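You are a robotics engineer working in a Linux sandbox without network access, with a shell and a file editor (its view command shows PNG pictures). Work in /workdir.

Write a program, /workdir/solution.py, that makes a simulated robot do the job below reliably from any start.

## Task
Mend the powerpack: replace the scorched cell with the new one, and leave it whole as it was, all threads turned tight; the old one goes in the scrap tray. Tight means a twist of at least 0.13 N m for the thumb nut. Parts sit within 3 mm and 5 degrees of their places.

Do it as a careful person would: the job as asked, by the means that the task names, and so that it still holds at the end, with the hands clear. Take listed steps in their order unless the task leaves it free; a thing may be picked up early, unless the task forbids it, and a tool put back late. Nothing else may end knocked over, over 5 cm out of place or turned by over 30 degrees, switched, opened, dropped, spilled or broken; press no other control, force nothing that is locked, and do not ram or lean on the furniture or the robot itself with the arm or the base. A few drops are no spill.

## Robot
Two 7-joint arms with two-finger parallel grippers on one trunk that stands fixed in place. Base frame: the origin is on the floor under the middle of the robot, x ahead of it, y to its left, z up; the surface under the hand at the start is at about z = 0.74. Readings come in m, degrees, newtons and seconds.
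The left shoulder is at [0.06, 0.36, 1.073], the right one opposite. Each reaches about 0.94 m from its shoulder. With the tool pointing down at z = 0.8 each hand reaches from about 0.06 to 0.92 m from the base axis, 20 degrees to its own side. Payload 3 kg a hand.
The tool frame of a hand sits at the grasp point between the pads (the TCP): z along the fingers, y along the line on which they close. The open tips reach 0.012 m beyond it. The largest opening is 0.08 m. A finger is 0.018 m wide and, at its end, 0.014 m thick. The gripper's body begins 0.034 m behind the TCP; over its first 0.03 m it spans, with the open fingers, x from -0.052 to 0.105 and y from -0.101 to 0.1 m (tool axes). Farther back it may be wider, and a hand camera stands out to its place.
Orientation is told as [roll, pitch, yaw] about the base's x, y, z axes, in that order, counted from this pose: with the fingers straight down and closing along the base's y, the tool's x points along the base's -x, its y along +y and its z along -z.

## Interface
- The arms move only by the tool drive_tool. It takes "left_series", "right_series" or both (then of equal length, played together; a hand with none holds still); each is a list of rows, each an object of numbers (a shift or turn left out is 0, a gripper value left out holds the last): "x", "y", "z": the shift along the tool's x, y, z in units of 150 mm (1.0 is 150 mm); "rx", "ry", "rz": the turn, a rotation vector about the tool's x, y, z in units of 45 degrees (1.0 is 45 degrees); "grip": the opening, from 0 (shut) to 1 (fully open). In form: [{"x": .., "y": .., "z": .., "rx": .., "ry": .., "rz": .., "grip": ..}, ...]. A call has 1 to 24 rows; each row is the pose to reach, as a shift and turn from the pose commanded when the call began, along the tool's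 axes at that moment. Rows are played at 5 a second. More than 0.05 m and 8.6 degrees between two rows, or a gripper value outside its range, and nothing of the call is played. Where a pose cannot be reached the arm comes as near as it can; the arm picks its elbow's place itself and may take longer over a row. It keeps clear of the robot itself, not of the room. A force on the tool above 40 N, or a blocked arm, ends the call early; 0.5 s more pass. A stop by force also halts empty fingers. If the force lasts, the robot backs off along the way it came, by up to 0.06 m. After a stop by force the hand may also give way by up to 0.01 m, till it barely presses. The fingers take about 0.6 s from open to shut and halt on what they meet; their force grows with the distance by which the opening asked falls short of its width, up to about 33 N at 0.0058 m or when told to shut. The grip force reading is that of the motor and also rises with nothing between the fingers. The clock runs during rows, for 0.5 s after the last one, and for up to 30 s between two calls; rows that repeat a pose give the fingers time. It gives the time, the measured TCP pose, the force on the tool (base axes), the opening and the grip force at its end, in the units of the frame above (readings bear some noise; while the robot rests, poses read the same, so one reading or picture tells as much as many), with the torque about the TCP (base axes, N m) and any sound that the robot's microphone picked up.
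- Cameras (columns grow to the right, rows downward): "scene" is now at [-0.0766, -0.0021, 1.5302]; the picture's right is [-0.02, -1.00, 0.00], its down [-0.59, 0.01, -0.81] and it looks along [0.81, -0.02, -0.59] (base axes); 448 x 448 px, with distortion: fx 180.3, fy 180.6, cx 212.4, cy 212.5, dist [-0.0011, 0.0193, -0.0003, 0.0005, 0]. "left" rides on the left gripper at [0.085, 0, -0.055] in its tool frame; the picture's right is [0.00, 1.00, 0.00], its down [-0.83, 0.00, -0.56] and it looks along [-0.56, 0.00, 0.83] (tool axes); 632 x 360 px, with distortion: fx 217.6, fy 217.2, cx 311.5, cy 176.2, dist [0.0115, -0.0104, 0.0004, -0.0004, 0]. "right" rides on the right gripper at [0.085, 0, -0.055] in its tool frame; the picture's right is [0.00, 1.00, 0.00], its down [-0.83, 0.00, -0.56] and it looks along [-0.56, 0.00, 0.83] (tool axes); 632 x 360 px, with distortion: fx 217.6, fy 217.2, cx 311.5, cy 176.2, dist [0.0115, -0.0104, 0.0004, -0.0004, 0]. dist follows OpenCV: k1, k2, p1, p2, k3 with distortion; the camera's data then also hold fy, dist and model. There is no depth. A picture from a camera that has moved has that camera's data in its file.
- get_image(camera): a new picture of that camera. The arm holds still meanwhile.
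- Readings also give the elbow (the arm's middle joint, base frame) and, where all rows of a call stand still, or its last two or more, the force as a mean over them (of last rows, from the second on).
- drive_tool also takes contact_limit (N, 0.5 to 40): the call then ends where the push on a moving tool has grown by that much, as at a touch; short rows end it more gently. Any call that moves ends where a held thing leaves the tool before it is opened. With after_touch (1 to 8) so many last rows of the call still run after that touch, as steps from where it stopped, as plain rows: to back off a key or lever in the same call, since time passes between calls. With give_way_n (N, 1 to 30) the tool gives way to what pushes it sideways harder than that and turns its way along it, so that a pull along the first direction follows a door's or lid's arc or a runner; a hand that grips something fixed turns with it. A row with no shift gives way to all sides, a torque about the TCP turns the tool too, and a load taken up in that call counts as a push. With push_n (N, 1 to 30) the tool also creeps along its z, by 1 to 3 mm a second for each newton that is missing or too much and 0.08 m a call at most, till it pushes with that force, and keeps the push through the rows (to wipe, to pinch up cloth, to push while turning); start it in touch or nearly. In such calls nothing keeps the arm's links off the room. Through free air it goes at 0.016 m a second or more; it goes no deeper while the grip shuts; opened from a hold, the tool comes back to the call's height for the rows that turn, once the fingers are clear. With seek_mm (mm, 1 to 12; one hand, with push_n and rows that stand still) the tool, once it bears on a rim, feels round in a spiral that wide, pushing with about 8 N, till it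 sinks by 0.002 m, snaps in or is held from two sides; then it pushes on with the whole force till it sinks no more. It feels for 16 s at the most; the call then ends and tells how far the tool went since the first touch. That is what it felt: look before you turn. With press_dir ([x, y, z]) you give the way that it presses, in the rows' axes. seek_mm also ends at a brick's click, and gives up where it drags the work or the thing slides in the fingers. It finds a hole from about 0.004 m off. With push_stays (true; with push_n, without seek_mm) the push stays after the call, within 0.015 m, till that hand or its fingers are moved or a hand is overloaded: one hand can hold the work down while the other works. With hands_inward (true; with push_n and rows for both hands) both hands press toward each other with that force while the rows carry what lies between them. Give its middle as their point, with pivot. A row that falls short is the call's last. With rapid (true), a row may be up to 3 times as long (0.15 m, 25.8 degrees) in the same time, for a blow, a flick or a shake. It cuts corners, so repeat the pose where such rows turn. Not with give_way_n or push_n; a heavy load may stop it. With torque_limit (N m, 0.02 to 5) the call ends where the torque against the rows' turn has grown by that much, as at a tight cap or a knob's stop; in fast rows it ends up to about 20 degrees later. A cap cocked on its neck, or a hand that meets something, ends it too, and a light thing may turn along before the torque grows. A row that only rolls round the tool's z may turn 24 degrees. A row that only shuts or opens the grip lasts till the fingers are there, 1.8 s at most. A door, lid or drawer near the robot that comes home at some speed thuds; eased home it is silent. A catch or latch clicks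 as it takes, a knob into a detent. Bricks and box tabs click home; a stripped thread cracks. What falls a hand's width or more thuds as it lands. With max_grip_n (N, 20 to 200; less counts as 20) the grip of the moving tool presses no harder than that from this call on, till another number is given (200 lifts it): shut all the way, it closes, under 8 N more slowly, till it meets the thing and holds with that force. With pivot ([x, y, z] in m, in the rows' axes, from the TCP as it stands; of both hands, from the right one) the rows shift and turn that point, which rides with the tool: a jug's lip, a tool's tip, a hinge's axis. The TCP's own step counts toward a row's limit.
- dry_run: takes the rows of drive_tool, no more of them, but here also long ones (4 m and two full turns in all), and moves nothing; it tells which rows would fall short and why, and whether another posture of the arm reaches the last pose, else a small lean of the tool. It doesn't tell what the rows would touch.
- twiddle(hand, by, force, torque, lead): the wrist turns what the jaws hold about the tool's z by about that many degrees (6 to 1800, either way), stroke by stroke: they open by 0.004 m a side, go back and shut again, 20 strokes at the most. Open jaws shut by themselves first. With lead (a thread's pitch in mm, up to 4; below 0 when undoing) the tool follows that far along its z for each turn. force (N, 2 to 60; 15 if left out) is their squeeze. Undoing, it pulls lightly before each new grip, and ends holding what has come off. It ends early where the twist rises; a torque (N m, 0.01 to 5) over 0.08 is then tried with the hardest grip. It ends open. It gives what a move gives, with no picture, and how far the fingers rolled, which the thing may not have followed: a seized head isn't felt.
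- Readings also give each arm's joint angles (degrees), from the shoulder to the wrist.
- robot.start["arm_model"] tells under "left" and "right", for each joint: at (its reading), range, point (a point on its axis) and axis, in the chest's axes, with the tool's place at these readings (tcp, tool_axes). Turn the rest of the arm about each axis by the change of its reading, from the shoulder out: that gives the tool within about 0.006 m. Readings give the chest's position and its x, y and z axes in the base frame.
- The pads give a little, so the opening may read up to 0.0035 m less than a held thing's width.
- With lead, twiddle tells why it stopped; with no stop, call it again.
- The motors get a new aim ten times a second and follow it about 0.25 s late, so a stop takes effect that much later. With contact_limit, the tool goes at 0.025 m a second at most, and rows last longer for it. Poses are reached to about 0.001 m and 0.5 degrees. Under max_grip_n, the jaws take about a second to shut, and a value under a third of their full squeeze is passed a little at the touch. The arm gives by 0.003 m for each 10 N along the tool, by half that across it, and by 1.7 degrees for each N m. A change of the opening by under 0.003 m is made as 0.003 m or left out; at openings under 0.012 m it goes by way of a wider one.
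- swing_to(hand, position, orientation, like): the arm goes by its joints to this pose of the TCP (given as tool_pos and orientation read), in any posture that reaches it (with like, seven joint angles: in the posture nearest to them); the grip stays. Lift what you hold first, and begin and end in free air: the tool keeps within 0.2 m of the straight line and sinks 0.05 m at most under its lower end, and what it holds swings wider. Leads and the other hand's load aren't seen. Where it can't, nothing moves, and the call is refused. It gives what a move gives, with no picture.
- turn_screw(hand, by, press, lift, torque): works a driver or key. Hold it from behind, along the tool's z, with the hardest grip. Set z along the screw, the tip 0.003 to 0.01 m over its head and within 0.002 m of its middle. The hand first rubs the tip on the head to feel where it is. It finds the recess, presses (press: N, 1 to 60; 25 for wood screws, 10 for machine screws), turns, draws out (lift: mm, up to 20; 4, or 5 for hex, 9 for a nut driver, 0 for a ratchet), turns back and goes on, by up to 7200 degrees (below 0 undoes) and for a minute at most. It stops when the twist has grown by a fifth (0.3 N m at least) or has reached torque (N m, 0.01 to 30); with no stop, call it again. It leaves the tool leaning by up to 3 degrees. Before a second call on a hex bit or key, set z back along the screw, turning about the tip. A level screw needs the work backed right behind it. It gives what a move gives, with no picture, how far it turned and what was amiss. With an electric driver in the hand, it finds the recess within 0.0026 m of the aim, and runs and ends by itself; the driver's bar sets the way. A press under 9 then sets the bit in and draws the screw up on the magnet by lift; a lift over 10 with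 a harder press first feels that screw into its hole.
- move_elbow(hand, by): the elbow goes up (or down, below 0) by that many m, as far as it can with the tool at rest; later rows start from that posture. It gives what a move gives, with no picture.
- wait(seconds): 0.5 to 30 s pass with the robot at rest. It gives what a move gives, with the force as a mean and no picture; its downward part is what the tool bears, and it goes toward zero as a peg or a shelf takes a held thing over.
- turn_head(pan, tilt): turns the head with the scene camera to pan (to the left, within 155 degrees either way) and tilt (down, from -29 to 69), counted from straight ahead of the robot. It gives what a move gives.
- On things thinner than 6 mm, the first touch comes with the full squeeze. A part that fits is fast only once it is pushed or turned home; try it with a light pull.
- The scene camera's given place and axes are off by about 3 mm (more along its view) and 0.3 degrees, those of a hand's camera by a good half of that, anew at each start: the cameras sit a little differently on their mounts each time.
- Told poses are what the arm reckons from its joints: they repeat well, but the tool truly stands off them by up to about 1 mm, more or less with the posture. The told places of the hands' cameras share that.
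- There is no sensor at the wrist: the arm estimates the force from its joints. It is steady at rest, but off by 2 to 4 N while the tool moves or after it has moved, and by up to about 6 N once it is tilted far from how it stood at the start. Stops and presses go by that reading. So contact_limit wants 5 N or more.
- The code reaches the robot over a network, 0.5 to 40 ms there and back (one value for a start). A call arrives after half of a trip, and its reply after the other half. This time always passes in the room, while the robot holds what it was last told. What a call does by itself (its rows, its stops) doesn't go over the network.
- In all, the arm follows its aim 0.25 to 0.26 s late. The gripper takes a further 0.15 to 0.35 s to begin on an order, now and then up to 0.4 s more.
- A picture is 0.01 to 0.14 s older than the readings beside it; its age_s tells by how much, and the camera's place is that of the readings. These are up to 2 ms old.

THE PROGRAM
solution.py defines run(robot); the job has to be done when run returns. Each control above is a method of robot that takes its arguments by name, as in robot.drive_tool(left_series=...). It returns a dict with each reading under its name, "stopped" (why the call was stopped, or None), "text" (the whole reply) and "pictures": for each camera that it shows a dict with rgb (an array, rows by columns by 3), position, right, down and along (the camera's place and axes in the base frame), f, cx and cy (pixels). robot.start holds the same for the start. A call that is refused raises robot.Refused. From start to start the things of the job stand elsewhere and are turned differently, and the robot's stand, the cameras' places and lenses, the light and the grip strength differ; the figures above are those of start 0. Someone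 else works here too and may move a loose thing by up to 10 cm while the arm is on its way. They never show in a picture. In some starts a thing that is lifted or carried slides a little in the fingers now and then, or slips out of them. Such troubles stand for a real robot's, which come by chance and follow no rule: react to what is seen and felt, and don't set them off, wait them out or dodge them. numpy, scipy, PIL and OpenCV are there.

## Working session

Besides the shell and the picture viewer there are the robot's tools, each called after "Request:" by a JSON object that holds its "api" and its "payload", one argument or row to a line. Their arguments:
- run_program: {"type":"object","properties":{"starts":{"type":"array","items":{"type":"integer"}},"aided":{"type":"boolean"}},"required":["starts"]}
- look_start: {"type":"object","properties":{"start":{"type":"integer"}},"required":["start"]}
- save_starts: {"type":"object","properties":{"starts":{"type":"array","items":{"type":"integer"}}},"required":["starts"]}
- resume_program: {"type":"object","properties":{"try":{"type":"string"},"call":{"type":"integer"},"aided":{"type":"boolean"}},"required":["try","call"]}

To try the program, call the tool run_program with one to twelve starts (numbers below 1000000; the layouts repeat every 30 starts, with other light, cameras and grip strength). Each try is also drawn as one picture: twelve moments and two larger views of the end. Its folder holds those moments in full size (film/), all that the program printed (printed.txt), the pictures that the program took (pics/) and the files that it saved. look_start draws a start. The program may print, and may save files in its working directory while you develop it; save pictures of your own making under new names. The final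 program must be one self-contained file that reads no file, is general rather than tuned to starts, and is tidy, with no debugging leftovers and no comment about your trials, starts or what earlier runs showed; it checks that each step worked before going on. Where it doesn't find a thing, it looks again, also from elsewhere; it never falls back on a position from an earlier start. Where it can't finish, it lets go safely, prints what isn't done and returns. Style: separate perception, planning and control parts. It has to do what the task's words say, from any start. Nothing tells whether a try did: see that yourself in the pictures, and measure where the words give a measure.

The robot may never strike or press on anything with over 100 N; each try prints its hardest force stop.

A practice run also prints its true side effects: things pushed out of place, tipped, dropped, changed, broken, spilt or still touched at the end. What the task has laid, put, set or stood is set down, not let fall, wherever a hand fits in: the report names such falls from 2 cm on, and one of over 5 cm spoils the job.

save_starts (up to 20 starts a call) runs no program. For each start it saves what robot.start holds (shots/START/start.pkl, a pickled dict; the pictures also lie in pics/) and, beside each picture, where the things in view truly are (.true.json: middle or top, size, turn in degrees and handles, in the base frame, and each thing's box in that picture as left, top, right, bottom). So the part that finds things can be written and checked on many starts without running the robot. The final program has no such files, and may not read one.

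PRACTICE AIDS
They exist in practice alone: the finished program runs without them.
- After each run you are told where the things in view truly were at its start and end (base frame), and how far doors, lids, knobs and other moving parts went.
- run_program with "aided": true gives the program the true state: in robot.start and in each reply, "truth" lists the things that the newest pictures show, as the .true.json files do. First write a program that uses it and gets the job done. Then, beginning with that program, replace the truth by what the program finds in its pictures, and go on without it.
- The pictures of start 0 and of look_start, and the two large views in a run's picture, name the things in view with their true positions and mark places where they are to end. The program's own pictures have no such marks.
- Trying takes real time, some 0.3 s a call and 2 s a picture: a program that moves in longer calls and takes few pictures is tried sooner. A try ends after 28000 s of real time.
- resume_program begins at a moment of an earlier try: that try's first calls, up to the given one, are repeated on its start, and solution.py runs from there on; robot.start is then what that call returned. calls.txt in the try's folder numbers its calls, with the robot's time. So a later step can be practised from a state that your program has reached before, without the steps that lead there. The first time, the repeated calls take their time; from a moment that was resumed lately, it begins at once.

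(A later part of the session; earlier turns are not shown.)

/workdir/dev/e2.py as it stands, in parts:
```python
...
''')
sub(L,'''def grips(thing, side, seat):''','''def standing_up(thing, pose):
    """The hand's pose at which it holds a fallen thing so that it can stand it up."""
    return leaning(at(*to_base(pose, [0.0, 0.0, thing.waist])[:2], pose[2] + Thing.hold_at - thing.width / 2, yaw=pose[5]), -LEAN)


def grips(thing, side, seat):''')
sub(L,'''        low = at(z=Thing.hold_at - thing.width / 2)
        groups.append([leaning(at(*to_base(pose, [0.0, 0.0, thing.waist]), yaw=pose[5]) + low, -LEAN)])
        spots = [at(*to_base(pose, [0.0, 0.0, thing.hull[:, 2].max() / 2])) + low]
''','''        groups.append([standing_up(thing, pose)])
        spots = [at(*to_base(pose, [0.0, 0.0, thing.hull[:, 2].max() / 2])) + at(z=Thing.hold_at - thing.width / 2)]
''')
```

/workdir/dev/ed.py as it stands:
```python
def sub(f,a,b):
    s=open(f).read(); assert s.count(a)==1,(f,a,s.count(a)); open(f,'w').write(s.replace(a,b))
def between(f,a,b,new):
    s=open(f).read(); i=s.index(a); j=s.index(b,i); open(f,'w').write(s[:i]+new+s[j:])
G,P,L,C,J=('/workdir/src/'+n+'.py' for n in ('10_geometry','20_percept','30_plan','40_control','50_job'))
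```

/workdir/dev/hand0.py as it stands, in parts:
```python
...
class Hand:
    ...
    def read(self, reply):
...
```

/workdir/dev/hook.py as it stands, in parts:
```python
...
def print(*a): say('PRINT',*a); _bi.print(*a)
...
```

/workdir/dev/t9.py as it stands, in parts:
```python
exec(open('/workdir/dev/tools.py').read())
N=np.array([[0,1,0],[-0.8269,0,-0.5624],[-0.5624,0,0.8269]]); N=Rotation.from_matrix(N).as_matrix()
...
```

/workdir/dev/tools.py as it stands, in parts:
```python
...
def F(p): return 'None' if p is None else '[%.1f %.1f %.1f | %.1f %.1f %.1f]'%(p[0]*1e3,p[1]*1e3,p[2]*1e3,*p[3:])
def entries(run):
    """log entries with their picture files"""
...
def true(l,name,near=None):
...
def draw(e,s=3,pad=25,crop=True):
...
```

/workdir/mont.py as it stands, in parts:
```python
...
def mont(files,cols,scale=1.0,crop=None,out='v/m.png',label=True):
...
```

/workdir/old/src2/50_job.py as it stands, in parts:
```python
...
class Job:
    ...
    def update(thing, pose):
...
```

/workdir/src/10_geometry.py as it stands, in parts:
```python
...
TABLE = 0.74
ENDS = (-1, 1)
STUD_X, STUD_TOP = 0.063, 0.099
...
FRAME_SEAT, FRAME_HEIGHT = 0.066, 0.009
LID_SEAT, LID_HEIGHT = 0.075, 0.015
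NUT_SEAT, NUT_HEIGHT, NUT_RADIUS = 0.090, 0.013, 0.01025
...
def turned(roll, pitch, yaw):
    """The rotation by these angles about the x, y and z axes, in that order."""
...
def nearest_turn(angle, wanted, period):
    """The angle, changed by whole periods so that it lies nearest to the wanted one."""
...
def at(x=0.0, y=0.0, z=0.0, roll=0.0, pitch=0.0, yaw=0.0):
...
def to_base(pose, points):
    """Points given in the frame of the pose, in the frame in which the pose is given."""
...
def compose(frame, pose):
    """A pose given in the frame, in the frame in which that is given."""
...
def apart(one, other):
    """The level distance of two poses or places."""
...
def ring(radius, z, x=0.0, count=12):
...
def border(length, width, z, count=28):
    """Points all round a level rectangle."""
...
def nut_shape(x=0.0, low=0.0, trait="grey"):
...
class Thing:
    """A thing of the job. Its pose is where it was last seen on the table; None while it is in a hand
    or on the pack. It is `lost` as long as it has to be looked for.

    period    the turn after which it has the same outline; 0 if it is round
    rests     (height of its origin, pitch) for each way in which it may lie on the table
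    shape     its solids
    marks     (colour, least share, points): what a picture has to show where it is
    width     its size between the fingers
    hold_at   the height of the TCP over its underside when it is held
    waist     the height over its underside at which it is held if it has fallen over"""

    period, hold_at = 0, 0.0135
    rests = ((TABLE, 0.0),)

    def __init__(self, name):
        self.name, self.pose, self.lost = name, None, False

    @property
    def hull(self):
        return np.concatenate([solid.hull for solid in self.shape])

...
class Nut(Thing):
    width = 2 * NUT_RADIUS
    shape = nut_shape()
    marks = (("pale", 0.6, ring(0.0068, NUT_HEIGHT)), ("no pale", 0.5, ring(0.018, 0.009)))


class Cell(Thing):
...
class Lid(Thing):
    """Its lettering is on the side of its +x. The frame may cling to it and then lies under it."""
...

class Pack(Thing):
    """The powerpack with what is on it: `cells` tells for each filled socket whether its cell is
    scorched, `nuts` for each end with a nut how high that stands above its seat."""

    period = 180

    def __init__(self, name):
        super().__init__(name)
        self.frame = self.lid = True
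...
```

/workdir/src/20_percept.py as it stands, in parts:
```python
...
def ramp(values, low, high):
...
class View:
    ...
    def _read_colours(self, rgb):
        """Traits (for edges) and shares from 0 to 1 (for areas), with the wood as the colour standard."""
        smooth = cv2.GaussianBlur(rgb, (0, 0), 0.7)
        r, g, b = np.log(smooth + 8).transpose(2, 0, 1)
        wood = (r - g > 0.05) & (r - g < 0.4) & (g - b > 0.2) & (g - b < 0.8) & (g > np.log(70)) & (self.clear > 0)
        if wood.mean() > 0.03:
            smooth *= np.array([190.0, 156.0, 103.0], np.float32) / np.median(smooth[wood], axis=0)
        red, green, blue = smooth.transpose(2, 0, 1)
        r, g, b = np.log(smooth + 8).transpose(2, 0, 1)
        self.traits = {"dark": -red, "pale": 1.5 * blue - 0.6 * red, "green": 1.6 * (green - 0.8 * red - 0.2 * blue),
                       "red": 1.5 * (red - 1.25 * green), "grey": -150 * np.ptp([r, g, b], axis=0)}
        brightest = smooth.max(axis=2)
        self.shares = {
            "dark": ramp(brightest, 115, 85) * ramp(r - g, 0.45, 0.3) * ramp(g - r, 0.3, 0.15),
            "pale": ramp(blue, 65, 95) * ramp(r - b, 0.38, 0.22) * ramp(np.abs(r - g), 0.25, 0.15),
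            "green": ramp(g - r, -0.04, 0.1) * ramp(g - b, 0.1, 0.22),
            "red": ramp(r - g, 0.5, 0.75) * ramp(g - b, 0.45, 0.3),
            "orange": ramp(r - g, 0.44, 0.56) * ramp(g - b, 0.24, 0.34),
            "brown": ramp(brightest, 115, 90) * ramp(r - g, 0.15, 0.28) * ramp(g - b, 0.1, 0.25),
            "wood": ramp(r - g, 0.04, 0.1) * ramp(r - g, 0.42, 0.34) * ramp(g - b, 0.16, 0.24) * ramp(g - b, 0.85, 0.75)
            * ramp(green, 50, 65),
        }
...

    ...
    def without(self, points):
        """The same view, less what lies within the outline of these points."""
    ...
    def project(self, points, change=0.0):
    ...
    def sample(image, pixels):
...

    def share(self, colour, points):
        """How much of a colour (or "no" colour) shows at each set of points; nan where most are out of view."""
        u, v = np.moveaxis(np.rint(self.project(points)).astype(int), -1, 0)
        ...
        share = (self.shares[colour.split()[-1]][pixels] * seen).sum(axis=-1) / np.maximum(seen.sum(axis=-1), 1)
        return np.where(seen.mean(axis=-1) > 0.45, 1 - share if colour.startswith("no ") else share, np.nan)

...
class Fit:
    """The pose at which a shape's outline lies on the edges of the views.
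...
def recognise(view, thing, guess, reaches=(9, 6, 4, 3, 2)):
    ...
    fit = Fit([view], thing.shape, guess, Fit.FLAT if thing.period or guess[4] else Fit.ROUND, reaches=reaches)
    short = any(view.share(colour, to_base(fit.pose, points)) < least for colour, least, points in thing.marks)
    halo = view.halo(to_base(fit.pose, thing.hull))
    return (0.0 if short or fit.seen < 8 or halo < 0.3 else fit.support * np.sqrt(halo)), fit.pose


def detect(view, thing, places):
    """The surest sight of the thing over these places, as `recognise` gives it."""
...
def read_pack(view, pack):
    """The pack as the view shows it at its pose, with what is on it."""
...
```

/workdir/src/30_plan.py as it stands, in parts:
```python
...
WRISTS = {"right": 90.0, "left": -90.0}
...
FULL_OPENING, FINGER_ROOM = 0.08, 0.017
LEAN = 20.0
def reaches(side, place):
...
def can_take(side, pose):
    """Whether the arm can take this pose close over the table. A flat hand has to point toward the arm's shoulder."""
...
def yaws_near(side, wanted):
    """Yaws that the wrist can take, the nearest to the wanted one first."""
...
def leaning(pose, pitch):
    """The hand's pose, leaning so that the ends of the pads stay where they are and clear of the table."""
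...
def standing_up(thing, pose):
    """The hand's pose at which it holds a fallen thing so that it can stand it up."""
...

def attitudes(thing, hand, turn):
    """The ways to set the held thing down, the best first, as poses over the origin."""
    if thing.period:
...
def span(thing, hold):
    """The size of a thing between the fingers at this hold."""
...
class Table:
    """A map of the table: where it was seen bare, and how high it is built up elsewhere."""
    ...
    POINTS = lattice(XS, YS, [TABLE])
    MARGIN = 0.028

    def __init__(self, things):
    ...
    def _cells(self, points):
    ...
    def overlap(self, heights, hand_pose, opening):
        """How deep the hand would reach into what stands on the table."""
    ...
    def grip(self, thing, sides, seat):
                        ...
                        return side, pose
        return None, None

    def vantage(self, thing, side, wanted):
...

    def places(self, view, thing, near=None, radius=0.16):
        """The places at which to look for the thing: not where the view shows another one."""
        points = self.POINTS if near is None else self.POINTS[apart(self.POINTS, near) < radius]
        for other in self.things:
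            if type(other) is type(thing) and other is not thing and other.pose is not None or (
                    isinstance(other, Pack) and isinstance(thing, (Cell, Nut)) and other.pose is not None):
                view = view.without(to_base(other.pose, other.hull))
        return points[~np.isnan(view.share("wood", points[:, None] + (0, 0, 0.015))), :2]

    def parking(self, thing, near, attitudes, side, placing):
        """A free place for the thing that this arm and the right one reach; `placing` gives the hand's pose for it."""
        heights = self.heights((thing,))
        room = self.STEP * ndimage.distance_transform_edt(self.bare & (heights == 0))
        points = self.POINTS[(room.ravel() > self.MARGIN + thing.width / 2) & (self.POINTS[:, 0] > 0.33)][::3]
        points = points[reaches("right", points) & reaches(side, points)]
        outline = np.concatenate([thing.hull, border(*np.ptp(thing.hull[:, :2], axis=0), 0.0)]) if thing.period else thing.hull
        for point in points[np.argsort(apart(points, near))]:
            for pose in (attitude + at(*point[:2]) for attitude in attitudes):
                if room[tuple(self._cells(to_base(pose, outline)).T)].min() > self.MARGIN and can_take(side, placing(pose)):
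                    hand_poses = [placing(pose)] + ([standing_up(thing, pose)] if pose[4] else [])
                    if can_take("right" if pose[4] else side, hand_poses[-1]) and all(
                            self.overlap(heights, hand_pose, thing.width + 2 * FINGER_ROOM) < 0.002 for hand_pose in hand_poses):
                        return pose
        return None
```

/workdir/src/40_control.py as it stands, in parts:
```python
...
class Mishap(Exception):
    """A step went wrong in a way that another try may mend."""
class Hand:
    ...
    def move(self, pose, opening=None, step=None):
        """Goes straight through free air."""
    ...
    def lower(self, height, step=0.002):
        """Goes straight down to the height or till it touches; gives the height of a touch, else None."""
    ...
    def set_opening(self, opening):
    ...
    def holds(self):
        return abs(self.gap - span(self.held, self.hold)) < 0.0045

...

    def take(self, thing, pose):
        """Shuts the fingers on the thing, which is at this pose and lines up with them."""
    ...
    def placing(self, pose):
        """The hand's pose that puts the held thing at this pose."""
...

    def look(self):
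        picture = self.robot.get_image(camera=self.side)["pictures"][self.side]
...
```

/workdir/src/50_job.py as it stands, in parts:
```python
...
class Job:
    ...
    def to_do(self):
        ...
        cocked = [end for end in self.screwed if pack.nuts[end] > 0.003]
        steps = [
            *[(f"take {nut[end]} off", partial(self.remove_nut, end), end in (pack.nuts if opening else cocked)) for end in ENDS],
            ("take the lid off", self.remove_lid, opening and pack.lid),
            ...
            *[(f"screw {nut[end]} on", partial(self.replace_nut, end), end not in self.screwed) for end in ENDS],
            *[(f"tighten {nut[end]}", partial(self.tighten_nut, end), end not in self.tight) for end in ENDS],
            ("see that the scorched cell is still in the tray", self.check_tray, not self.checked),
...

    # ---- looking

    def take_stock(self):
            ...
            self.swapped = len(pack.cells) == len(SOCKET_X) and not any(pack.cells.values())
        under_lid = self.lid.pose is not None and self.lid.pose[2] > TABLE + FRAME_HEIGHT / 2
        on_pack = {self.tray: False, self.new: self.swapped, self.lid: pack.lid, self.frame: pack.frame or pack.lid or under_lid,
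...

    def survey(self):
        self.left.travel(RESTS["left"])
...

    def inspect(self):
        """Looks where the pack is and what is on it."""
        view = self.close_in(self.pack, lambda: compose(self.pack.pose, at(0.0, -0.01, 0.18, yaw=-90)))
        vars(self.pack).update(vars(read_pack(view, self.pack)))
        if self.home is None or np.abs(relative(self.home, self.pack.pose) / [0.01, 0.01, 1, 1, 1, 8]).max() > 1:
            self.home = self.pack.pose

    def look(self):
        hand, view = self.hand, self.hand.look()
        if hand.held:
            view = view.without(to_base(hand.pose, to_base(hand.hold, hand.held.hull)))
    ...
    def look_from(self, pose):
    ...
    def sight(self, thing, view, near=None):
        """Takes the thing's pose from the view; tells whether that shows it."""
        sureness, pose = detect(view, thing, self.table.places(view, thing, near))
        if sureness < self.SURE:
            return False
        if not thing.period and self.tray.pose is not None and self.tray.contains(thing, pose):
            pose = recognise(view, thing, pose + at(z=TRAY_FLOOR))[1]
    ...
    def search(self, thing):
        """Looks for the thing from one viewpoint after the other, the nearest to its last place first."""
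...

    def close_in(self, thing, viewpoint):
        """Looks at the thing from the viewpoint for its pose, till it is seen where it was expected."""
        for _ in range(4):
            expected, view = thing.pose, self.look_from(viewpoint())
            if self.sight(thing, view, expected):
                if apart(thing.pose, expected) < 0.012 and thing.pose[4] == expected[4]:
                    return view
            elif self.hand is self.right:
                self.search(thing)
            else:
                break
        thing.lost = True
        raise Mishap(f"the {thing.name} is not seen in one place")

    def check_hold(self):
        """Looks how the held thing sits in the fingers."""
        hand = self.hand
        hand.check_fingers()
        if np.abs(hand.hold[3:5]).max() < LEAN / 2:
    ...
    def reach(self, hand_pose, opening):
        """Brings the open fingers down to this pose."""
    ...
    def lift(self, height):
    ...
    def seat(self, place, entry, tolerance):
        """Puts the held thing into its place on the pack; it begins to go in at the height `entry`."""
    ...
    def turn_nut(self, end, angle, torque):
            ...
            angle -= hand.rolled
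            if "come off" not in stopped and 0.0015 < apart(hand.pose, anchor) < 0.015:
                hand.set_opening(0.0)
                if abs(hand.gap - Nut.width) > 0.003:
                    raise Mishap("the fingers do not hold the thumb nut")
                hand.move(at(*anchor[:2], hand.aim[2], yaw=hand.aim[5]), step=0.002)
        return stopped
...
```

View /workdir/v/a.png

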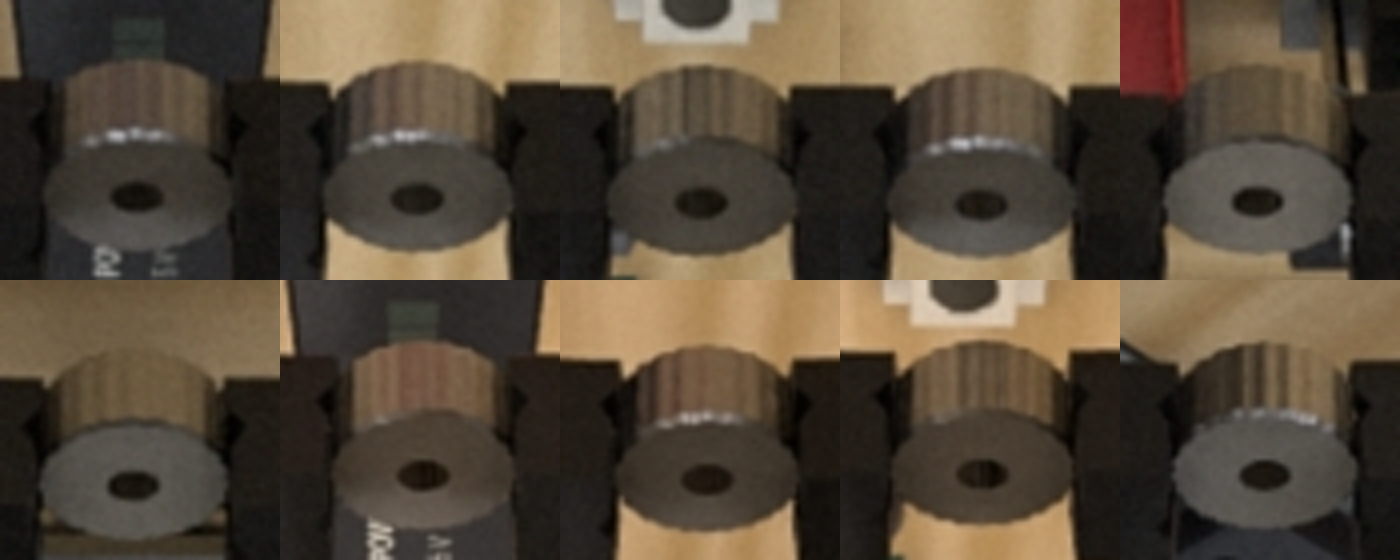

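```bash
cd /workdir/dev && cat > /tmp/e1.py <<'EOF'
import sys; sys.path.insert(0,'/workdir/dev')
from ed import *
# 1 grips
between(L,'def grips(','def attitudes(','''def grips(thing, side, seat):
    """The poses at which a hand can pick the thing up, in groups, the best first: straight over it, or,
    if it has fallen over, leaning so that it can be stood up."""
    pose, groups = thing.pose, []
    if pose[4]:
        groups.append([standing_up(thing, pose)])
        spots = [at(*to_base(pose, [0.0, 0.0, thing.hull[:, 2].max() / 2])) + at(z=Thing.hold_at - thing.width / 2)]
        turns = [pose[5] + np.array(yaws) for yaws in ([0, 180, 90, 270], [25, -25, 155, 205])]
    else:
        spots = [at(*to_base(pose, [x, 0.0, thing.hold_at])) for x in ((0.0, 0.03, -0.03, 0.055, -0.055) if thing.period else (0.0,))]
        turns = [pose[5] - seat[5] + np.array([0, 180]) if thing.period else yaws_near(side, WRISTS[side])]
    groups += [[leaning(spot + at(yaw=yaw), pitch) for yaw in yaws] for yaws in turns for pitch in (0, LEAN, -LEAN, 2 * LEAN) for spot in spots]
    return [[grip for grip in group if can_take(side, grip)] for group in groups]


''')
sub(C,'''        return abs(self.gap - span(self.held, self.hold)) < 0.0045''','''        return abs(self.gap - span(self.held, at(*self.hold[:5], nearest_turn(0.0, self.hold[5], 90)))) < 0.0045''')
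# 2 straighten
sub(G,'''    width = 2 * NUT_RADIUS
    shape = nut_shape()
    marks = (("pale", 0.6, ring(0.0068, NUT_HEIGHT)), ("no pale", 0.5, ring(0.018, 0.009)))''','''    width, hold_at = 2 * NUT_RADIUS, 0.014
    shape = nut_shape()
    marks = (("steel", 0.6, ring(0.0068, NUT_HEIGHT)), ("no steel", 0.5, ring(0.018, 0.009)))
    details = (("hole", 0.5, ring(0.0003, NUT_HEIGHT, count=4)), ("no hole", 0.7, ring(0.0068, NUT_HEIGHT)))''')
sub(G,'''    period, hold_at = 0, 0.0135
''','''    period, hold_at, details = 0, 0.0135, ()
''')
sub(G,'''    width     its size between the fingers
''','''    details   more such marks, so small that they show only once it is placed exactly
    width     its size between the fingers
''')
sub(G,'''class Pack(Thing):''','''def studs(pack_pose):
    return to_base(pack_pose, [[end * STUD_X, 0.0, 0.0] for end in ENDS])


class Pack(Thing):''')
sub(P,'''            "green": ramp(g - r, -0.04''','''            "steel": ramp(blue, 30, 45) * ramp(r - b, 0.47, 0.37) * ramp(np.abs(r - g), 0.25, 0.15),
            "hole": ramp(ndimage.grey_closing(r, 11) - r, 0.05, 0.15),
            "green": ramp(g - r, -0.04''')
sub(P,'''for colour, least, points in thing.marks)
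    halo''','''for colour, least, points in (*thing.marks, *thing.details))
    halo''')
sub(J,'''            *[(f"tighten {nut[end]}"''','''            ("set the pack straight", self.straighten, len(self.screwed) == 2 and askew > (0.003 if len(self.tight) == 2 else 0.015)),
            *[(f"tighten {nut[end]}"''')
sub(J,'''        steps = [
''','''        askew = apart(studs(pack.pose), studs(self.home)).max() if self.screwed else 0.0
        steps = [
''')
sub(J,'''    # ---- looking
''','''    def straighten(self):
        """Lifts the closed pack a little by its lid and sets it where it stood before the nuts were turned."""
        hand, grip = self.hand, at(z=LID_SEAT + Lid.hold_at)
        self.reach(compose(self.pack.pose, grip), Lid.width + FINGER_ROOM)
        try:
            hand.pinch(Lid.width)
            self.lift(0.005)
            hand.move(compose(self.home, grip) + at(z=0.005), step=0.005)
        finally:
            hand.lower(TABLE + grip[2] - 0.002)
            hand.set_opening(Lid.width + FINGER_ROOM)

    # ---- looking
''')
sub(C,'''    def take(self, thing, pose):''','''    def pinch(self, width):
        """Shuts the fingers on a part of the pack that is this wide."""
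        self.set_opening(0.0)
        if abs(self.gap - width) > 0.003:
            raise Mishap("the fingers did not get hold of the pack")

    def take(self, thing, pose):''')
sub(J,'''            if "come off" not in stopped and 0.0015 < apart(hand.pose, anchor) < 0.015:
                hand.set_opening(0.0)
                if abs(hand.gap - Nut.width) > 0.003:
                    raise Mishap("the fingers do not hold the thumb nut")
''','''            if "come off" not in stopped and 0.0015 < apart(hand.pose, anchor) < 0.04:
                hand.pinch(Nut.width)
''')
between(J,'    def inspect(self):','    def look(self):','''    def inspect(self):
        """Looks where the pack is and what is on it. Turning a nut leaves that nut nearly in its place;
        if both have left theirs, someone has moved the pack, and it is at home where it now stands."""
        former = [pose for pose in (self.pack.pose, self.home) if pose is not None]
        view = self.close_in(self.pack, lambda: compose(self.pack.pose, at(0.0, -0.01, 0.18, yaw=-90)))
        vars(self.pack).update(vars(read_pack(view, self.pack)))
        if self.home is None or min(apart(studs(self.pack.pose), studs(pose)).min() for pose in former) > 0.015:
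            self.home = self.pack.pose

''')
# 4 take_stock
between(J,'        under_lid = self.lid.pose','    def survey(self):','''        self.account_for(self.lid, pack.lid)
        self.account_for(self.frame, pack.frame or pack.lid or self.lid.pose[2] > TABLE + FRAME_HEIGHT / 2)
        self.account_for(self.old, any(pack.cells.values()) or (not self.swapped and (pack.lid or pack.frame)))
        self.account_for(self.new, self.swapped)
        self.account_for(self.tray, False)
        for end in ENDS:
            self.account_for(self.nuts[end], end in pack.nuts)

    def account_for(self, thing, stowed):
        """Looks for the thing unless it is stowed on the pack or under the lid, or its place is known."""
        if stowed:
            thing.pose, thing.lost = None, False
        elif thing.pose is None or thing.lost:
            self.search(thing)

''')
EOF
python3 /tmp/e1.py && cat > v3.py <<'EOF'
from tools import *
bad=0; S=[]; FP=[]
for run in sys.argv[1:]:
    for l in entries(run):
        if l['held'] or not l['truth'] or l['side']!='right': continue
        ts=[t for t in l['truth'] if t['name']=='thumb nut' and t['centre'][2]<0.76]
        if l['by'][2] not in ('close_in','search','survey') or l['by'][3]=='inspect' and l['n']%5: continue
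        v=view(l); th=Nut('n'); tb=Table([th]); pk=Pack('p'); tp=true(l,'powerpack base')
        if tp: pk.pose=at(*tp['centre'][:2],TABLE,yaw=tp['yaw']); tb.things.append(pk)
        for t in ts:
            px=v.project(to_base(at(*t['centre'][:2],TABLE),th.hull))
            if (v.sample(v.clear,px)>0.99).all():
                s,p=detect(v,th,tb.places(v,th,t['centre'],0.015)); S.append(s)
                if s<0.4 or apart(p,t['centre'])>0.003: print('miss',run[-11:],l['n'],l['by'][2],'%.2f'%s,px.mean(0).round(),np.ptp(px[:,0]).round(),None if p is None else ((p[:2]-t['centre'][:2])*1e3,[round(float(v.share(c,to_base(p,q))),2) for c,_,q in (*th.marks,*th.details)]))
            o=Nut('o'); o.pose=at(*t['centre'][:2],TABLE); tb.things.append(o)
        s,p=detect(v,th,tb.places(v,th)); FP.append(s)
        if s>0.3: print('FALSE',run[-11:],l['n'],'%.2f'%s,F(p),v.project(p[:3]).round())
print(len(S),np.percentile(S,[1,5,25,50]),len(FP),np.percentile(FP,[50,90,99,100]))
EOF
time python3 v3.py 029_start13 029_start7 029_start0 029_start5 2>&1 | tail -50
```

```text
FALSE 029_start13 5 0.87 [632.1 196.0 740.0 | 0.0 0.0 0.0] [442. 199.]
FALSE 029_start13 7 0.90 [633.7 145.7 740.0 | 0.0 0.0 0.0] [286. 199.]
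FALSE 029_start13 9 0.51 [607.0 145.1 740.0 | 0.0 0.0 0.0] [279. 118.]
FALSE 029_start13 11 0.69 [605.8 196.1 740.0 | 0.0 0.0 0.0] [477. 118.]
FALSE 029_start13 30 0.47 [634.5 198.0 740.0 | 0.0 0.0 0.0] [447. 197.]
FALSE 029_start13 93 0.87 [632.8 196.0 740.0 | 0.0 0.0 0.0] [442. 199.]
FALSE 029_start13 99 0.88 [632.3 195.8 740.0 | 0.0 0.0 0.0] [441. 199.]
FALSE 029_start13 105 0.88 [632.3 195.7 740.0 | 0.0 0.0 0.0] [441. 199.]
FALSE 029_start13 111 0.87 [632.0 195.5 740.0 | 0.0 0.0 0.0] [441. 199.]
FALSE 029_start13 117 0.88 [631.6 196.1 740.0 | 0.0 0.0 0.0] [441. 199.]
FALSE 029_start13 140 0.50 [706.0 205.8 740.0 | 0.0 0.0 0.0] [447. 228.]
miss 029_start13 182 search 1.00 [362. 173.] 11.0 (array([ 2.19, -2.29]), [1.0, 0.99, 1.0, 1.0])
miss 029_start13 182 search 1.00 [381. 186.] 11.0 (array([ 2.36, -2.48]), [1.0, 1.0, 1.0, 1.0])
FALSE 029_start13 373 0.83 [485.5 160.5 740.0 | 0.0 0.0 0.0] [440. 232.]
FALSE 029_start13 381 0.80 [485.7 160.9 740.0 | 0.0 0.0 0.0] [440. 231.]
FALSE 029_start13 398 0.78 [485.5 161.2 740.0 | 0.0 0.0 0.0] [441. 233.]
miss 029_start13 405 search 0.87 [362. 173.] 11.0 (array([ 2.17, -2.6 ]), [1.0, 0.77, 1.0, 1.0])
FALSE 029_start13 423 0.83 [485.5 161.6 740.0 | 0.0 0.0 0.0] [441. 231.]
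FALSE 029_start13 438 0.31 [244.7 495.9 740.0 | 0.0 0.0 0.0] [622. 293.]
FALSE 029_start13 451 0.77 [484.9 160.7 740.0 | 0.0 0.0 0.0] [441. 231.]
FALSE 029_start13 459 0.77 [485.5 161.0 740.0 | 0.0 0.0 0.0] [442. 230.]
FALSE 029_start13 476 0.72 [485.3 161.0 740.0 | 0.0 0.0 0.0] [443. 231.]
FALSE 029_start13 480 1.00 [674.2 303.2 740.0 | 0.0 0.0 0.0] [235. 315.]
FALSE 029_start13 504 0.85 [484.9 161.3 740.0 | 0.0 0.0 0.0] [440. 232.]
FALSE 029_start13 512 0.70 [485.2 161.0 740.0 | 0.0 0.0 0.0] [441. 230.]
FALSE 029_start13 516 1.00 [673.9 303.1 740.0 | 0.0 0.0 0.0] [235. 315.]
FALSE 029_start7 9 0.79 [766.6 22.1 740.0 | 0.0 0.0 0.0] [229. 190.]
FALSE 029_start7 11 0.79 [765.4 74.3 740.0 | 0.0 0.0 0.0] [391. 189.]
FALSE 029_start7 30 0.57 [782.6 62.3 740.0 | 0.0 0.0 0.0] [349. 222.]
FALSE 029_start7 57 0.53 [683.0 228.5 740.0 | 0.0 0.0 0.0] [483. 280.]
FALSE 029_start7 135 0.58 [750.8 142.2 740.0 | 0.0 0.0 0.0] [246. 275.]
FALSE 029_start7 137 0.53 [750.8 142.4 740.0 | 0.0 0.0 0.0] [246. 275.]
FALSE 029_start7 140 0.55 [783.8 61.6 740.0 | 0.0 0.0 0.0] [350. 222.]
FALSE 029_start0 11 0.64 [541.1 -97.2 740.0 | 0.0 0.0 0.0] [313.  78.]
FALSE 029_start0 52 0.30 [534.3 -64.3 740.0 | 0.0 0.0 0.0] [220. 120.]
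FALSE 029_start0 157 0.53 [881.4 65.6 740.0 | 0.0 0.0 0.0] [ 10. 150.]
FALSE 029_start0 159 0.51 [881.3 65.5 740.0 | 0.0 0.0 0.0] [ 11. 152.]
FALSE 029_start0 165 0.47 [530.6 -55.8 740.0 | 0.0 0.0 0.0] [314. 183.]
FALSE 029_start5 5 0.80 [493.2 6.5 740.0 | 0.0 0.0 0.0] [367. 142.]
FALSE 029_start5 7 0.76 [492.5 -43.9 740.0 | 0.0 0.0 0.0] [182. 142.]
FALSE 029_start5 30 0.41 [852.2 350.8 740.0 | 0.0 0.0 0.0] [472. 267.]
FALSE 029_start5 133 0.42 [423.4 47.4 740.0 | 0.0 0.0 0.0] [430. 217.]
FALSE 029_start5 135 0.42 [423.4 47.3 740.0 | 0.0 0.0 0.0] [430. 217.]
FALSE 029_start5 283 0.42 [829.2 168.0 740.0 | 0.0 0.0 0.0] [463. 257.]
102 [0.62 0.69 0.85 0.98] 119 [0.   0.81 0.98 1.  ]
real	0m14.186s
user	0m14.140s
sys	0m0.195s
```

```bash
cd /workdir/dev && cat > v4.py <<'EOF'
from tools import *
ims=[]
for a in sys.argv[1:]:
    run,n,x,y=a.split(':'); l=[l for l in entries('029_start'+run) if l['n']==int(n)][0]; v=view(l)
    f=Fit([v],Nut.shape,at(float(x)/1e3,float(y)/1e3,TABLE),Fit.ROUND,reaches=(3,2))
    px=v.project(f.pose[:3]+(0,0,0.013)).astype(int); im=draw(f.edges[0],4,crop=False); im=cv2.copyMakeBorder(im,140,140,140,140,0)[px[1]*4:px[1]*4+280,px[0]*4:px[0]*4+280].copy()
    cv2.putText(im,a+' %.2f'%f.support,(2,12),0,0.45,(0,255,255),1); ims.append(im)
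mont(ims,5,1,out='/workdir/v/a.png')
EOF
python3 v4.py 13:5:632.1:196 13:373:485.5:160.5 13:480:674.2:303.2 7:9:766.6:22.1 7:57:683:228.5 7:135:750.8:142.2 0:11:541.1:-97.2 0:157:881.4:65.6 5:5:493.2:6.5 5:133:423.4:47.4
```

```text
Traceback (most recent call last):
  File "/workdir/dev/v4.py", line 7, in <module>
    cv2.putText(im,a+' %.2f'%f.support,(2,12),0,0.45,(0,255,255),1); ims.append(im)
    ~~~~~~~~~~~^^^^^^^^^^^^^^^^^^^^^^^^^^^^^^^^^^^^^^^^^^^^^^^^^^^^
cv2.error: OpenCV(4.12.0) :-1: error: (-5:Bad argument) in function 'putText'
> Overload resolution failed:
>  - Layout of the output array img is incompatible with cv::Mat
>  - Expected Ptr<cv::UMat> for argument 'img'
```

View /workdir/v/a.png

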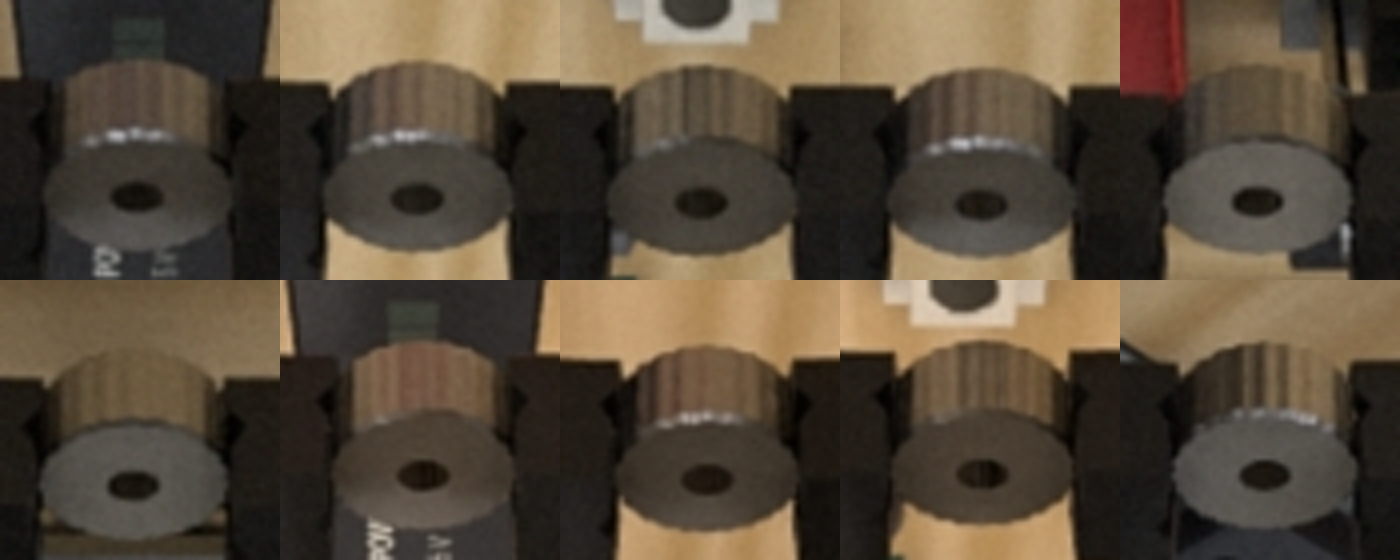

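```bash
cd /workdir/dev && sed -i 's/px=v.project(f.pose\[:3\]+(0,0,0.013)).astype(int)/px=np.clip(v.project(f.pose[:3]+(0,0,0.013)).astype(int),0,(631,359))/; s/im=cv2.copyMakeBorder(im,140,140,140,140,0)\[\(.*\)\].copy()/im=np.ascontiguousarray(cv2.copyMakeBorder(im,140,140,140,140,0)[\1])/' v4.py && python3 - <<'EOF'
import sys; sys.path.insert(0,'/workdir/dev')
from tools import *
ims=[]
for a in "13:5:632.1:196 13:373:485.5:160.5 13:480:674.2:303.2 7:9:766.6:22.1 7:57:683:228.5 7:135:750.8:142.2 0:11:541.1:-97.2 0:157:881.4:65.6 5:5:493.2:6.5 5:133:423.4:47.4".split():
    run,n,x,y=a.split(':'); l=[l for l in entries('029_start'+run) if l['n']==int(n)][0]; v=view(l)
    f=Fit([v],Nut.shape,at(float(x)/1e3,float(y)/1e3,TABLE),Fit.ROUND,reaches=(3,2))
    px=np.clip(v.project(f.pose[:3]+(0,0,0.013)).astype(int),0,(631,359)); im=draw(f.edges[0],4,crop=False)
    im=np.pad(im,((140,140),(140,140),(0,0)))[px[1]*4:px[1]*4+280,px[0]*4:px[0]*4+280].astype(np.uint8).copy()
    cv2.putText(im,a+' %.2f'%f.support,(2,12),0,0.45,(0,255,255),1); ims.append(im)
mont(ims,5,1,out='/workdir/v/a.png')
EOF
```

```text
(no output)
```

View /workdir/v/a.png

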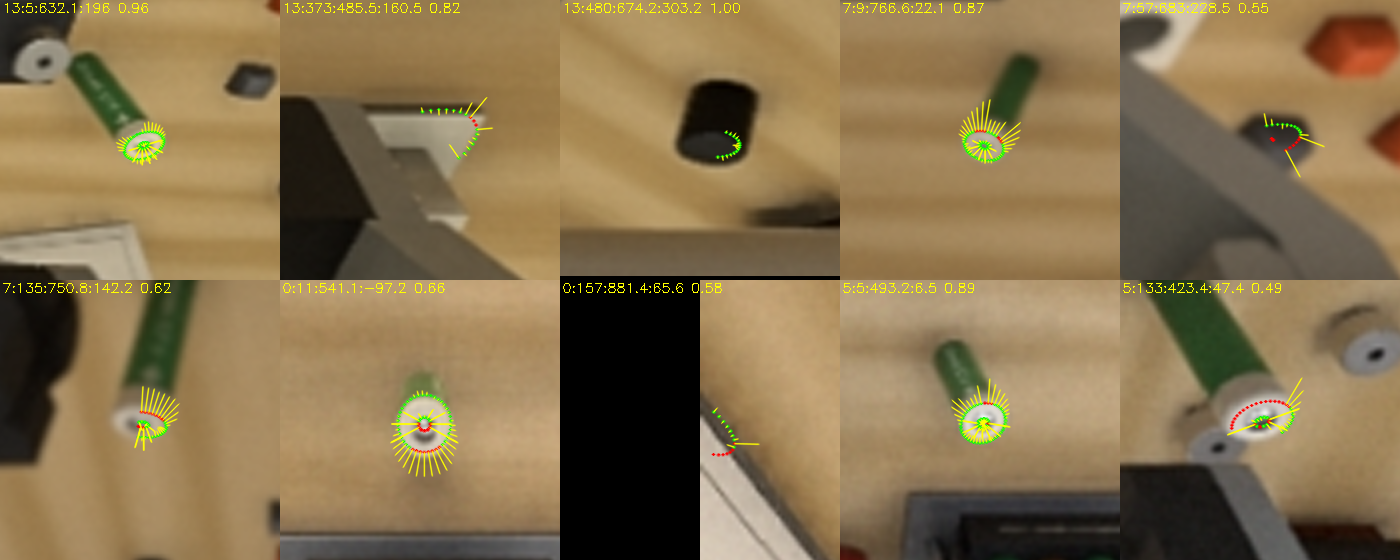

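```bash
cd /workdir/dev && cat > /tmp/e2.py <<'EOF'
import sys; sys.path.insert(0,'/workdir/dev')
from ed import *
sub(P,'''    short = any(view.share(colour, to_base(fit.pose, points)) < least for colour, least, points in (*thing.marks, *thing.details))
''','''    short = (any(view.share(colour, to_base(fit.pose, points)) < least for colour, least, points in thing.marks)
             or not all(view.share(colour, to_base(fit.pose, points)) >= least for colour, least, points in thing.details))
''')
between(L,'    def places(self','    def parking(','''    def places(self, view, thing, near=None, radius=0.16):
        """The places at which to look for the thing: not where the view shows one that may be taken for it."""
        points = self.POINTS if near is None else self.POINTS[apart(self.POINTS, near) < radius]
        for other in (other for other in self.things if other is not thing and other.pose is not None and not other.lost):
            if not thing.period and (not other.period or isinstance(other, Pack)):
                view = view.without(to_base(other.pose, other.hull))
        return points[~np.isnan(view.share("wood", points[:, None] + (0, 0, 0.015))), :2]

''')
between(L,'    def parking(',"        return None\n",'''    def parking(self, thing, near, attitudes, side, placing):
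        """A free place for the thing that this arm and the right one reach; `placing` gives the hand's pose for it."""
        heights = self.heights((thing,))
        room = self.STEP * ndimage.distance_transform_edt(self.bare & (heights == 0))
        outline = np.concatenate([thing.hull, border(*np.ptp(thing.hull[:, :2], axis=0), 0.0)]) if thing.period else thing.hull
        for margin in self.MARGINS:
            points = self.POINTS[(room.ravel() > margin + thing.width / 2) & (self.POINTS[:, 0] > 0.33)][::3]
            points = points[reaches("right", points) & reaches(side, points)]
            for point, attitude in product(points[np.argsort(apart(points, near))], attitudes):
                pose = attitude + at(*point[:2])
                if room[tuple(self._cells(to_base(pose, outline)).T)].min() > margin and can_take(side, placing(pose)):
                    hand_poses = [placing(pose)] + ([standing_up(thing, pose)] if pose[4] else [])
                    if can_take("right" if pose[4] else side, hand_poses[-1]) and all(
                            self.overlap(heights, hand_pose, thing.width + 2 * FINGER_ROOM) < 0.002 for hand_pose in hand_poses):
                        return pose
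''')
sub(L,'    MARGIN = 0.028\n','    MARGINS = (0.05, 0.028)\n')
sub(J,'''        sureness, pose = detect(view, thing, self.table.places(view, thing, near))
        if sureness < self.SURE:
            return False
''','''        sights = (detect(view, thing, self.table.places(view, thing, near, radius)) for radius in (0.03, 0.16)[near is None:])
        pose = next((pose for sureness, pose in sights if sureness >= self.SURE), None)
        if pose is None:
            return False
''')
between(J,'    def close_in(','    def check_hold(','''    def close_in(self, thing, viewpoint):
        """Looks at the thing from the viewpoint for its pose, till it is seen where it was expected;
        from higher up if it does not show from there although it has not moved."""
        higher = 0.0
        for _ in range(5):
            expected, view = thing.pose, self.look_from(viewpoint() + at(z=higher))
            if self.sight(thing, view, expected):
                if apart(thing.pose, expected) < 0.012 and thing.pose[4] == expected[4]:
                    return view
            elif self.hand is self.right:
                self.search(thing)
                higher += 0.025 * (apart(thing.pose, expected) < 0.012)
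            else:
                break
        thing.lost = True
        raise Mishap(f"the {thing.name} is not seen in one place")

''')
EOF
python3 /tmp/e2.py && python3 - <<'EOF'
s=open('/workdir/dev/v3.py').read()
s=s.replace("        for t in ts:\n","        nc=true(l,'new cell')\n        if nc and nc['tilt']<10: c=Cell('c'); c.pose=at(*nc['centre'][:2],nc['centre'][2]-0.033); tb.things.append(c)\n        for t in ts:\n").replace(">0.003:",">0.004:")
open('/workdir/dev/v3.py','w').write(s)
EOF
time python3 v3.py $(ls -d ../runs/029_* ../runs/02[34]_*) 2>&1 | tail -50
```

```text
miss /023_start1 138 close_in 0.00 [449. 222.] 20.0 (array([-0.12,  1.16]), [1.0, 0.97, 1.0, 0.36])
miss /023_start1 140 close_in 0.00 [450. 223.] 20.0 (array([0.04, 1.17]), [1.0, 0.97, 1.0, 0.08])
FALSE 023_start12 142 0.43 [544.2 -127.3 740.0 | 0.0 0.0 0.0] [473. 111.]
FALSE 023_start12 145 0.70 [616.4 -135.5 740.0 | 0.0 0.0 0.0] [159. 191.]
FALSE 023_start12 333 0.51 [541.9 -130.1 740.0 | 0.0 0.0 0.0] [474. 113.]
FALSE 023_start12 409 0.56 [613.3 -55.7 740.0 | 0.0 0.0 0.0] [194. 191.]
FALSE 023_start12 434 0.67 [541.8 -131.0 740.0 | 0.0 0.0 0.0] [474. 112.]
FALSE 023_start12 443 0.57 [541.5 -130.7 740.0 | 0.0 0.0 0.0] [473. 112.]
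miss 023_start12 508 search 0.00 [439. 161.] 14.0 (array([0.55, 0.16]), [1.0, 1.0, 1.0, 0.67])
FALSE 023_start12 508 0.64 [541.6 -130.7 740.0 | 0.0 0.0 0.0] [474. 112.]
FALSE 023_start12 517 0.53 [541.2 -130.0 740.0 | 0.0 0.0 0.0] [474. 113.]
miss 023_start12 535 search 0.00 [439. 161.] 14.0 (array([ 0.6, -0.1]), [1.0, 1.0, 1.0, 0.69])
miss 023_start12 544 search 0.00 [439. 161.] 14.0 (array([ 0.02, -0.16]), [1.0, 1.0, 1.0, 0.62])
FALSE 023_start12 600 0.61 [541.8 -130.4 740.0 | 0.0 0.0 0.0] [474. 113.]
miss /023_start7 206 close_in 0.00 [448. 225.] 20.0 (array([ 1.58, -2.08]), [1.0, 0.89, 1.0, 0.21])
miss /023_start7 208 close_in 0.00 [448. 225.] 20.0 (array([ 1.64, -2.01]), [1.0, 0.88, 1.0, 0.21])
miss /029_start1 150 close_in 0.00 [466. 217.] 21.0 (array([-0.17,  1.64]), [1.0, 0.91, 1.0, 0.19])
miss /029_start1 152 close_in 0.00 [466. 217.] 21.0 (array([-0.32,  1.7 ]), [1.0, 0.98, 1.0, 0.16])
FALSE /029_start1 208 0.33 [588.8 240.6 740.0 | 0.0 0.0 0.0] [616. 264.]
FALSE /029_start1 325 0.41 [762.4 7.7 740.0 | 0.0 0.0 0.0] [446. 233.]
miss 029_start10 131 close_in 0.00 [430. 216.] 19.0 (array([ 0.74, -1.04]), [1.0, 0.91, 1.0, 0.48])
miss 029_start10 133 close_in 0.00 [430. 216.] 19.0 (array([ 0.75, -0.79]), [1.0, 0.91, 1.0, 0.53])
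FALSE 029_start13 140 0.50 [706.0 205.8 740.0 | 0.0 0.0 0.0] [447. 228.]
FALSE /029_start4 201 0.53 [639.3 8.2 740.0 | 0.0 0.0 0.0] [207. 136.]
FALSE /029_start4 216 0.62 [651.5 107.5 740.0 | 0.0 0.0 0.0] [511. 168.]
FALSE /029_start6 336 0.38 [681.4 0.1 740.0 | 0.0 0.0 0.0] [412. 218.]
FALSE /029_start6 338 0.38 [681.9 3.6 740.0 | 0.0 0.0 0.0] [413. 219.]
FALSE /029_start8 296 0.57 [581.5 215.8 740.0 | 0.0 0.0 0.0] [141. 271.]
FALSE /029_start8 356 0.38 [758.4 101.3 740.0 | 0.0 0.0 0.0] [446. 229.]
FALSE /029_start8 358 0.41 [758.6 101.2 740.0 | 0.0 0.0 0.0] [445. 229.]
miss /029_start9 140 close_in 0.00 [448. 218.] 20.0 (array([ 0.89, -1.34]), [1.0, 1.0, 1.0, 0.55])
miss /029_start9 142 close_in 0.00 [448. 218.] 20.0 (array([ 1.02, -1.44]), [1.0, 1.0, 1.0, 0.59])
miss /029_start9 148 close_in 0.00 [578. 116.] 43.0 None
miss /029_start9 148 close_in 0.00 [533. 170.] 35.0 None
FALSE /029_start9 375 0.46 [761.8 48.1 740.0 | 0.0 0.0 0.0] [393. 219.]
522 [0.   0.75 0.91 1.  ] 521 [0.   0.   0.57 0.7 ]
real	1m1.679s
user	1m1.345s
sys	0m0.371s
```

```bash
cd /workdir/dev && cat > v4.py <<'EOF'
from tools import *
ims=[]
for a in sys.argv[1:]:
    run,n,x,y=a.split(':'); l=[l for l in entries(run.replace('_','_start')) if l['n']==int(n)][0]; v=view(l)
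    px=np.array([int(x),int(y)]); im=cv2.resize(v.rgb[:,:,::-1],None,fx=3,fy=3,interpolation=cv2.INTER_CUBIC)
    im=np.pad(im,((120,120),(120,120),(0,0)))[px[1]*3:px[1]*3+240,px[0]*3:px[0]*3+240].astype(np.uint8).copy()
    cv2.putText(im,a,(2,12),0,0.45,(0,255,255),1); cv2.circle(im,(120,120),2,(0,0,255),-1); ims.append(im)
mont(ims,6,1,out='/workdir/v/a.png')
EOF
python3 v4.py 023_1:138:449:222 023_12:508:439:161 029_1:150:466:217 023_12:145:159:191 023_12:434:474:112 023_12:409:194:191 029_1:325:446:233 029_13:140:447:228 029_4:201:207:136 029_4:216:511:168 029_8:296:141:271 029_9:375:393:219
```

```text
(no output)
```

View /workdir/v/a.png

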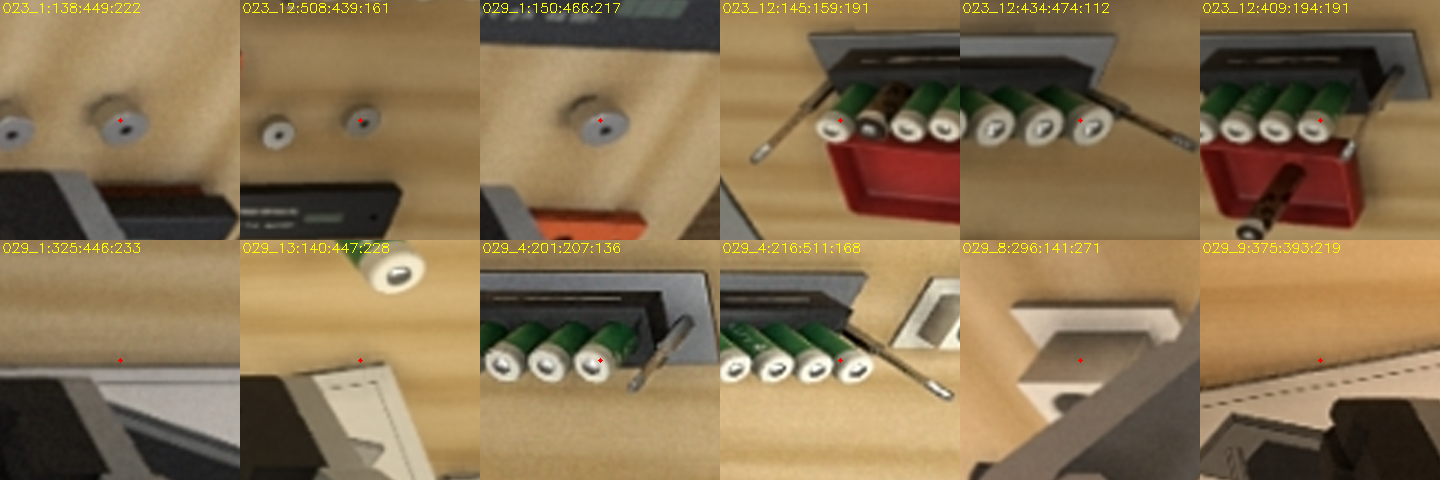

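```bash
cd /workdir/dev && cat > /tmp/e3.py <<'EOF'
import sys; sys.path.insert(0,'/workdir/dev')
from ed import *
sub(P,'ramp(ndimage.grey_closing(r, 11) - r, 0.05, 0.15)','ramp(ndimage.grey_closing(b, 9) - b, 0.05, 0.15)')
sub(G,'''("no hole", 0.7, ring(0.0068, NUT_HEIGHT)))''','''("no hole", 0.6, ring(0.0068, NUT_HEIGHT)),
               ("no steel", 0.55, ring(0.015, NUT_HEIGHT)))''')
sub(P,'''    def share(self, colour, points):
        """How much of a colour (or "no" colour) shows at each set of points; nan where most are out of view."""''','''    def share(self, colour, points, in_view=0.45):
        """How much of a colour (or "no" colour) shows at each set of points; nan where too few are in view."""''')
sub(P,'seen.mean(axis=-1) > 0.45','seen.mean(axis=-1) > in_view')
sub(P,'not all(view.share(colour, to_base(fit.pose, points)) >= least','not all(view.share(colour, to_base(fit.pose, points), 0.8) >= least')
sub(G,'more such marks, so small that they show only once it is placed exactly','more such marks, which have to be in full view once it is placed exactly')
EOF
python3 /tmp/e3.py && sed -i "s/tp=true(l,'powerpack base')$/tp=true(l,'powerpack base') or last; last=tp/; s/^    for l in entries(run):/    last=None\n    for l in entries(run):/" v3.py && time python3 v3.py $(ls -d ../runs/029_* ../runs/02[34]_*) 2>&1 | tail -50
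```

```text
FALSE 023_start12 9 0.30 [593.8 242.8 740.0 | 0.0 0.0 0.0] [337. 109.]
FALSE 023_start12 142 0.32 [642.6 184.3 740.0 | 0.0 0.0 0.0] [290.  43.]
FALSE 023_start12 342 0.42 [655.7 -126.8 740.0 | 0.0 0.0 0.0] [505.  32.]
miss /024_start3 35 search 0.00 [355. 205.] 10.0 (array([-1.27,  1.76]), [1.0, 0.98, 0.4, 1.0, 0.76])
FALSE 029_start11 9 0.35 [647.5 295.2 740.0 | 0.0 0.0 0.0] [361. 140.]
miss 029_start11 138 close_in 0.00 [213. 215.] 27.0 (array([0.53, 0.83]), [1.0, 1.0, 1.0, 1.0, 1.0])
miss 029_start11 196 close_in 0.00 [213. 215.] 27.0 (array([0.34, 0.78]), [1.0, 1.0, 1.0, 1.0, 1.0])
miss 029_start13 470 close_in 0.00 [348.  18.] 26.0 (array([-0.57,  0.27]), [1.0, 0.92, 1.0, 1.0, 0.9])
FALSE /029_start4 9 0.31 [643.1 292.0 740.0 | 0.0 0.0 0.0] [360. 138.]
FALSE /029_start7 9 0.32 [644.4 292.3 740.0 | 0.0 0.0 0.0] [361. 138.]
FALSE /029_start8 9 0.33 [646.2 295.7 740.0 | 0.0 0.0 0.0] [363. 139.]
miss /029_start9 148 close_in 0.00 [578. 116.] 43.0 None
miss /029_start9 148 close_in 0.00 [533. 170.] 35.0 None
522 [0.13 0.78 0.91 1.  ] 521 [0.   0.   0.31 0.42]
real	1m1.180s
user	1m0.930s
sys	0m0.424s
```

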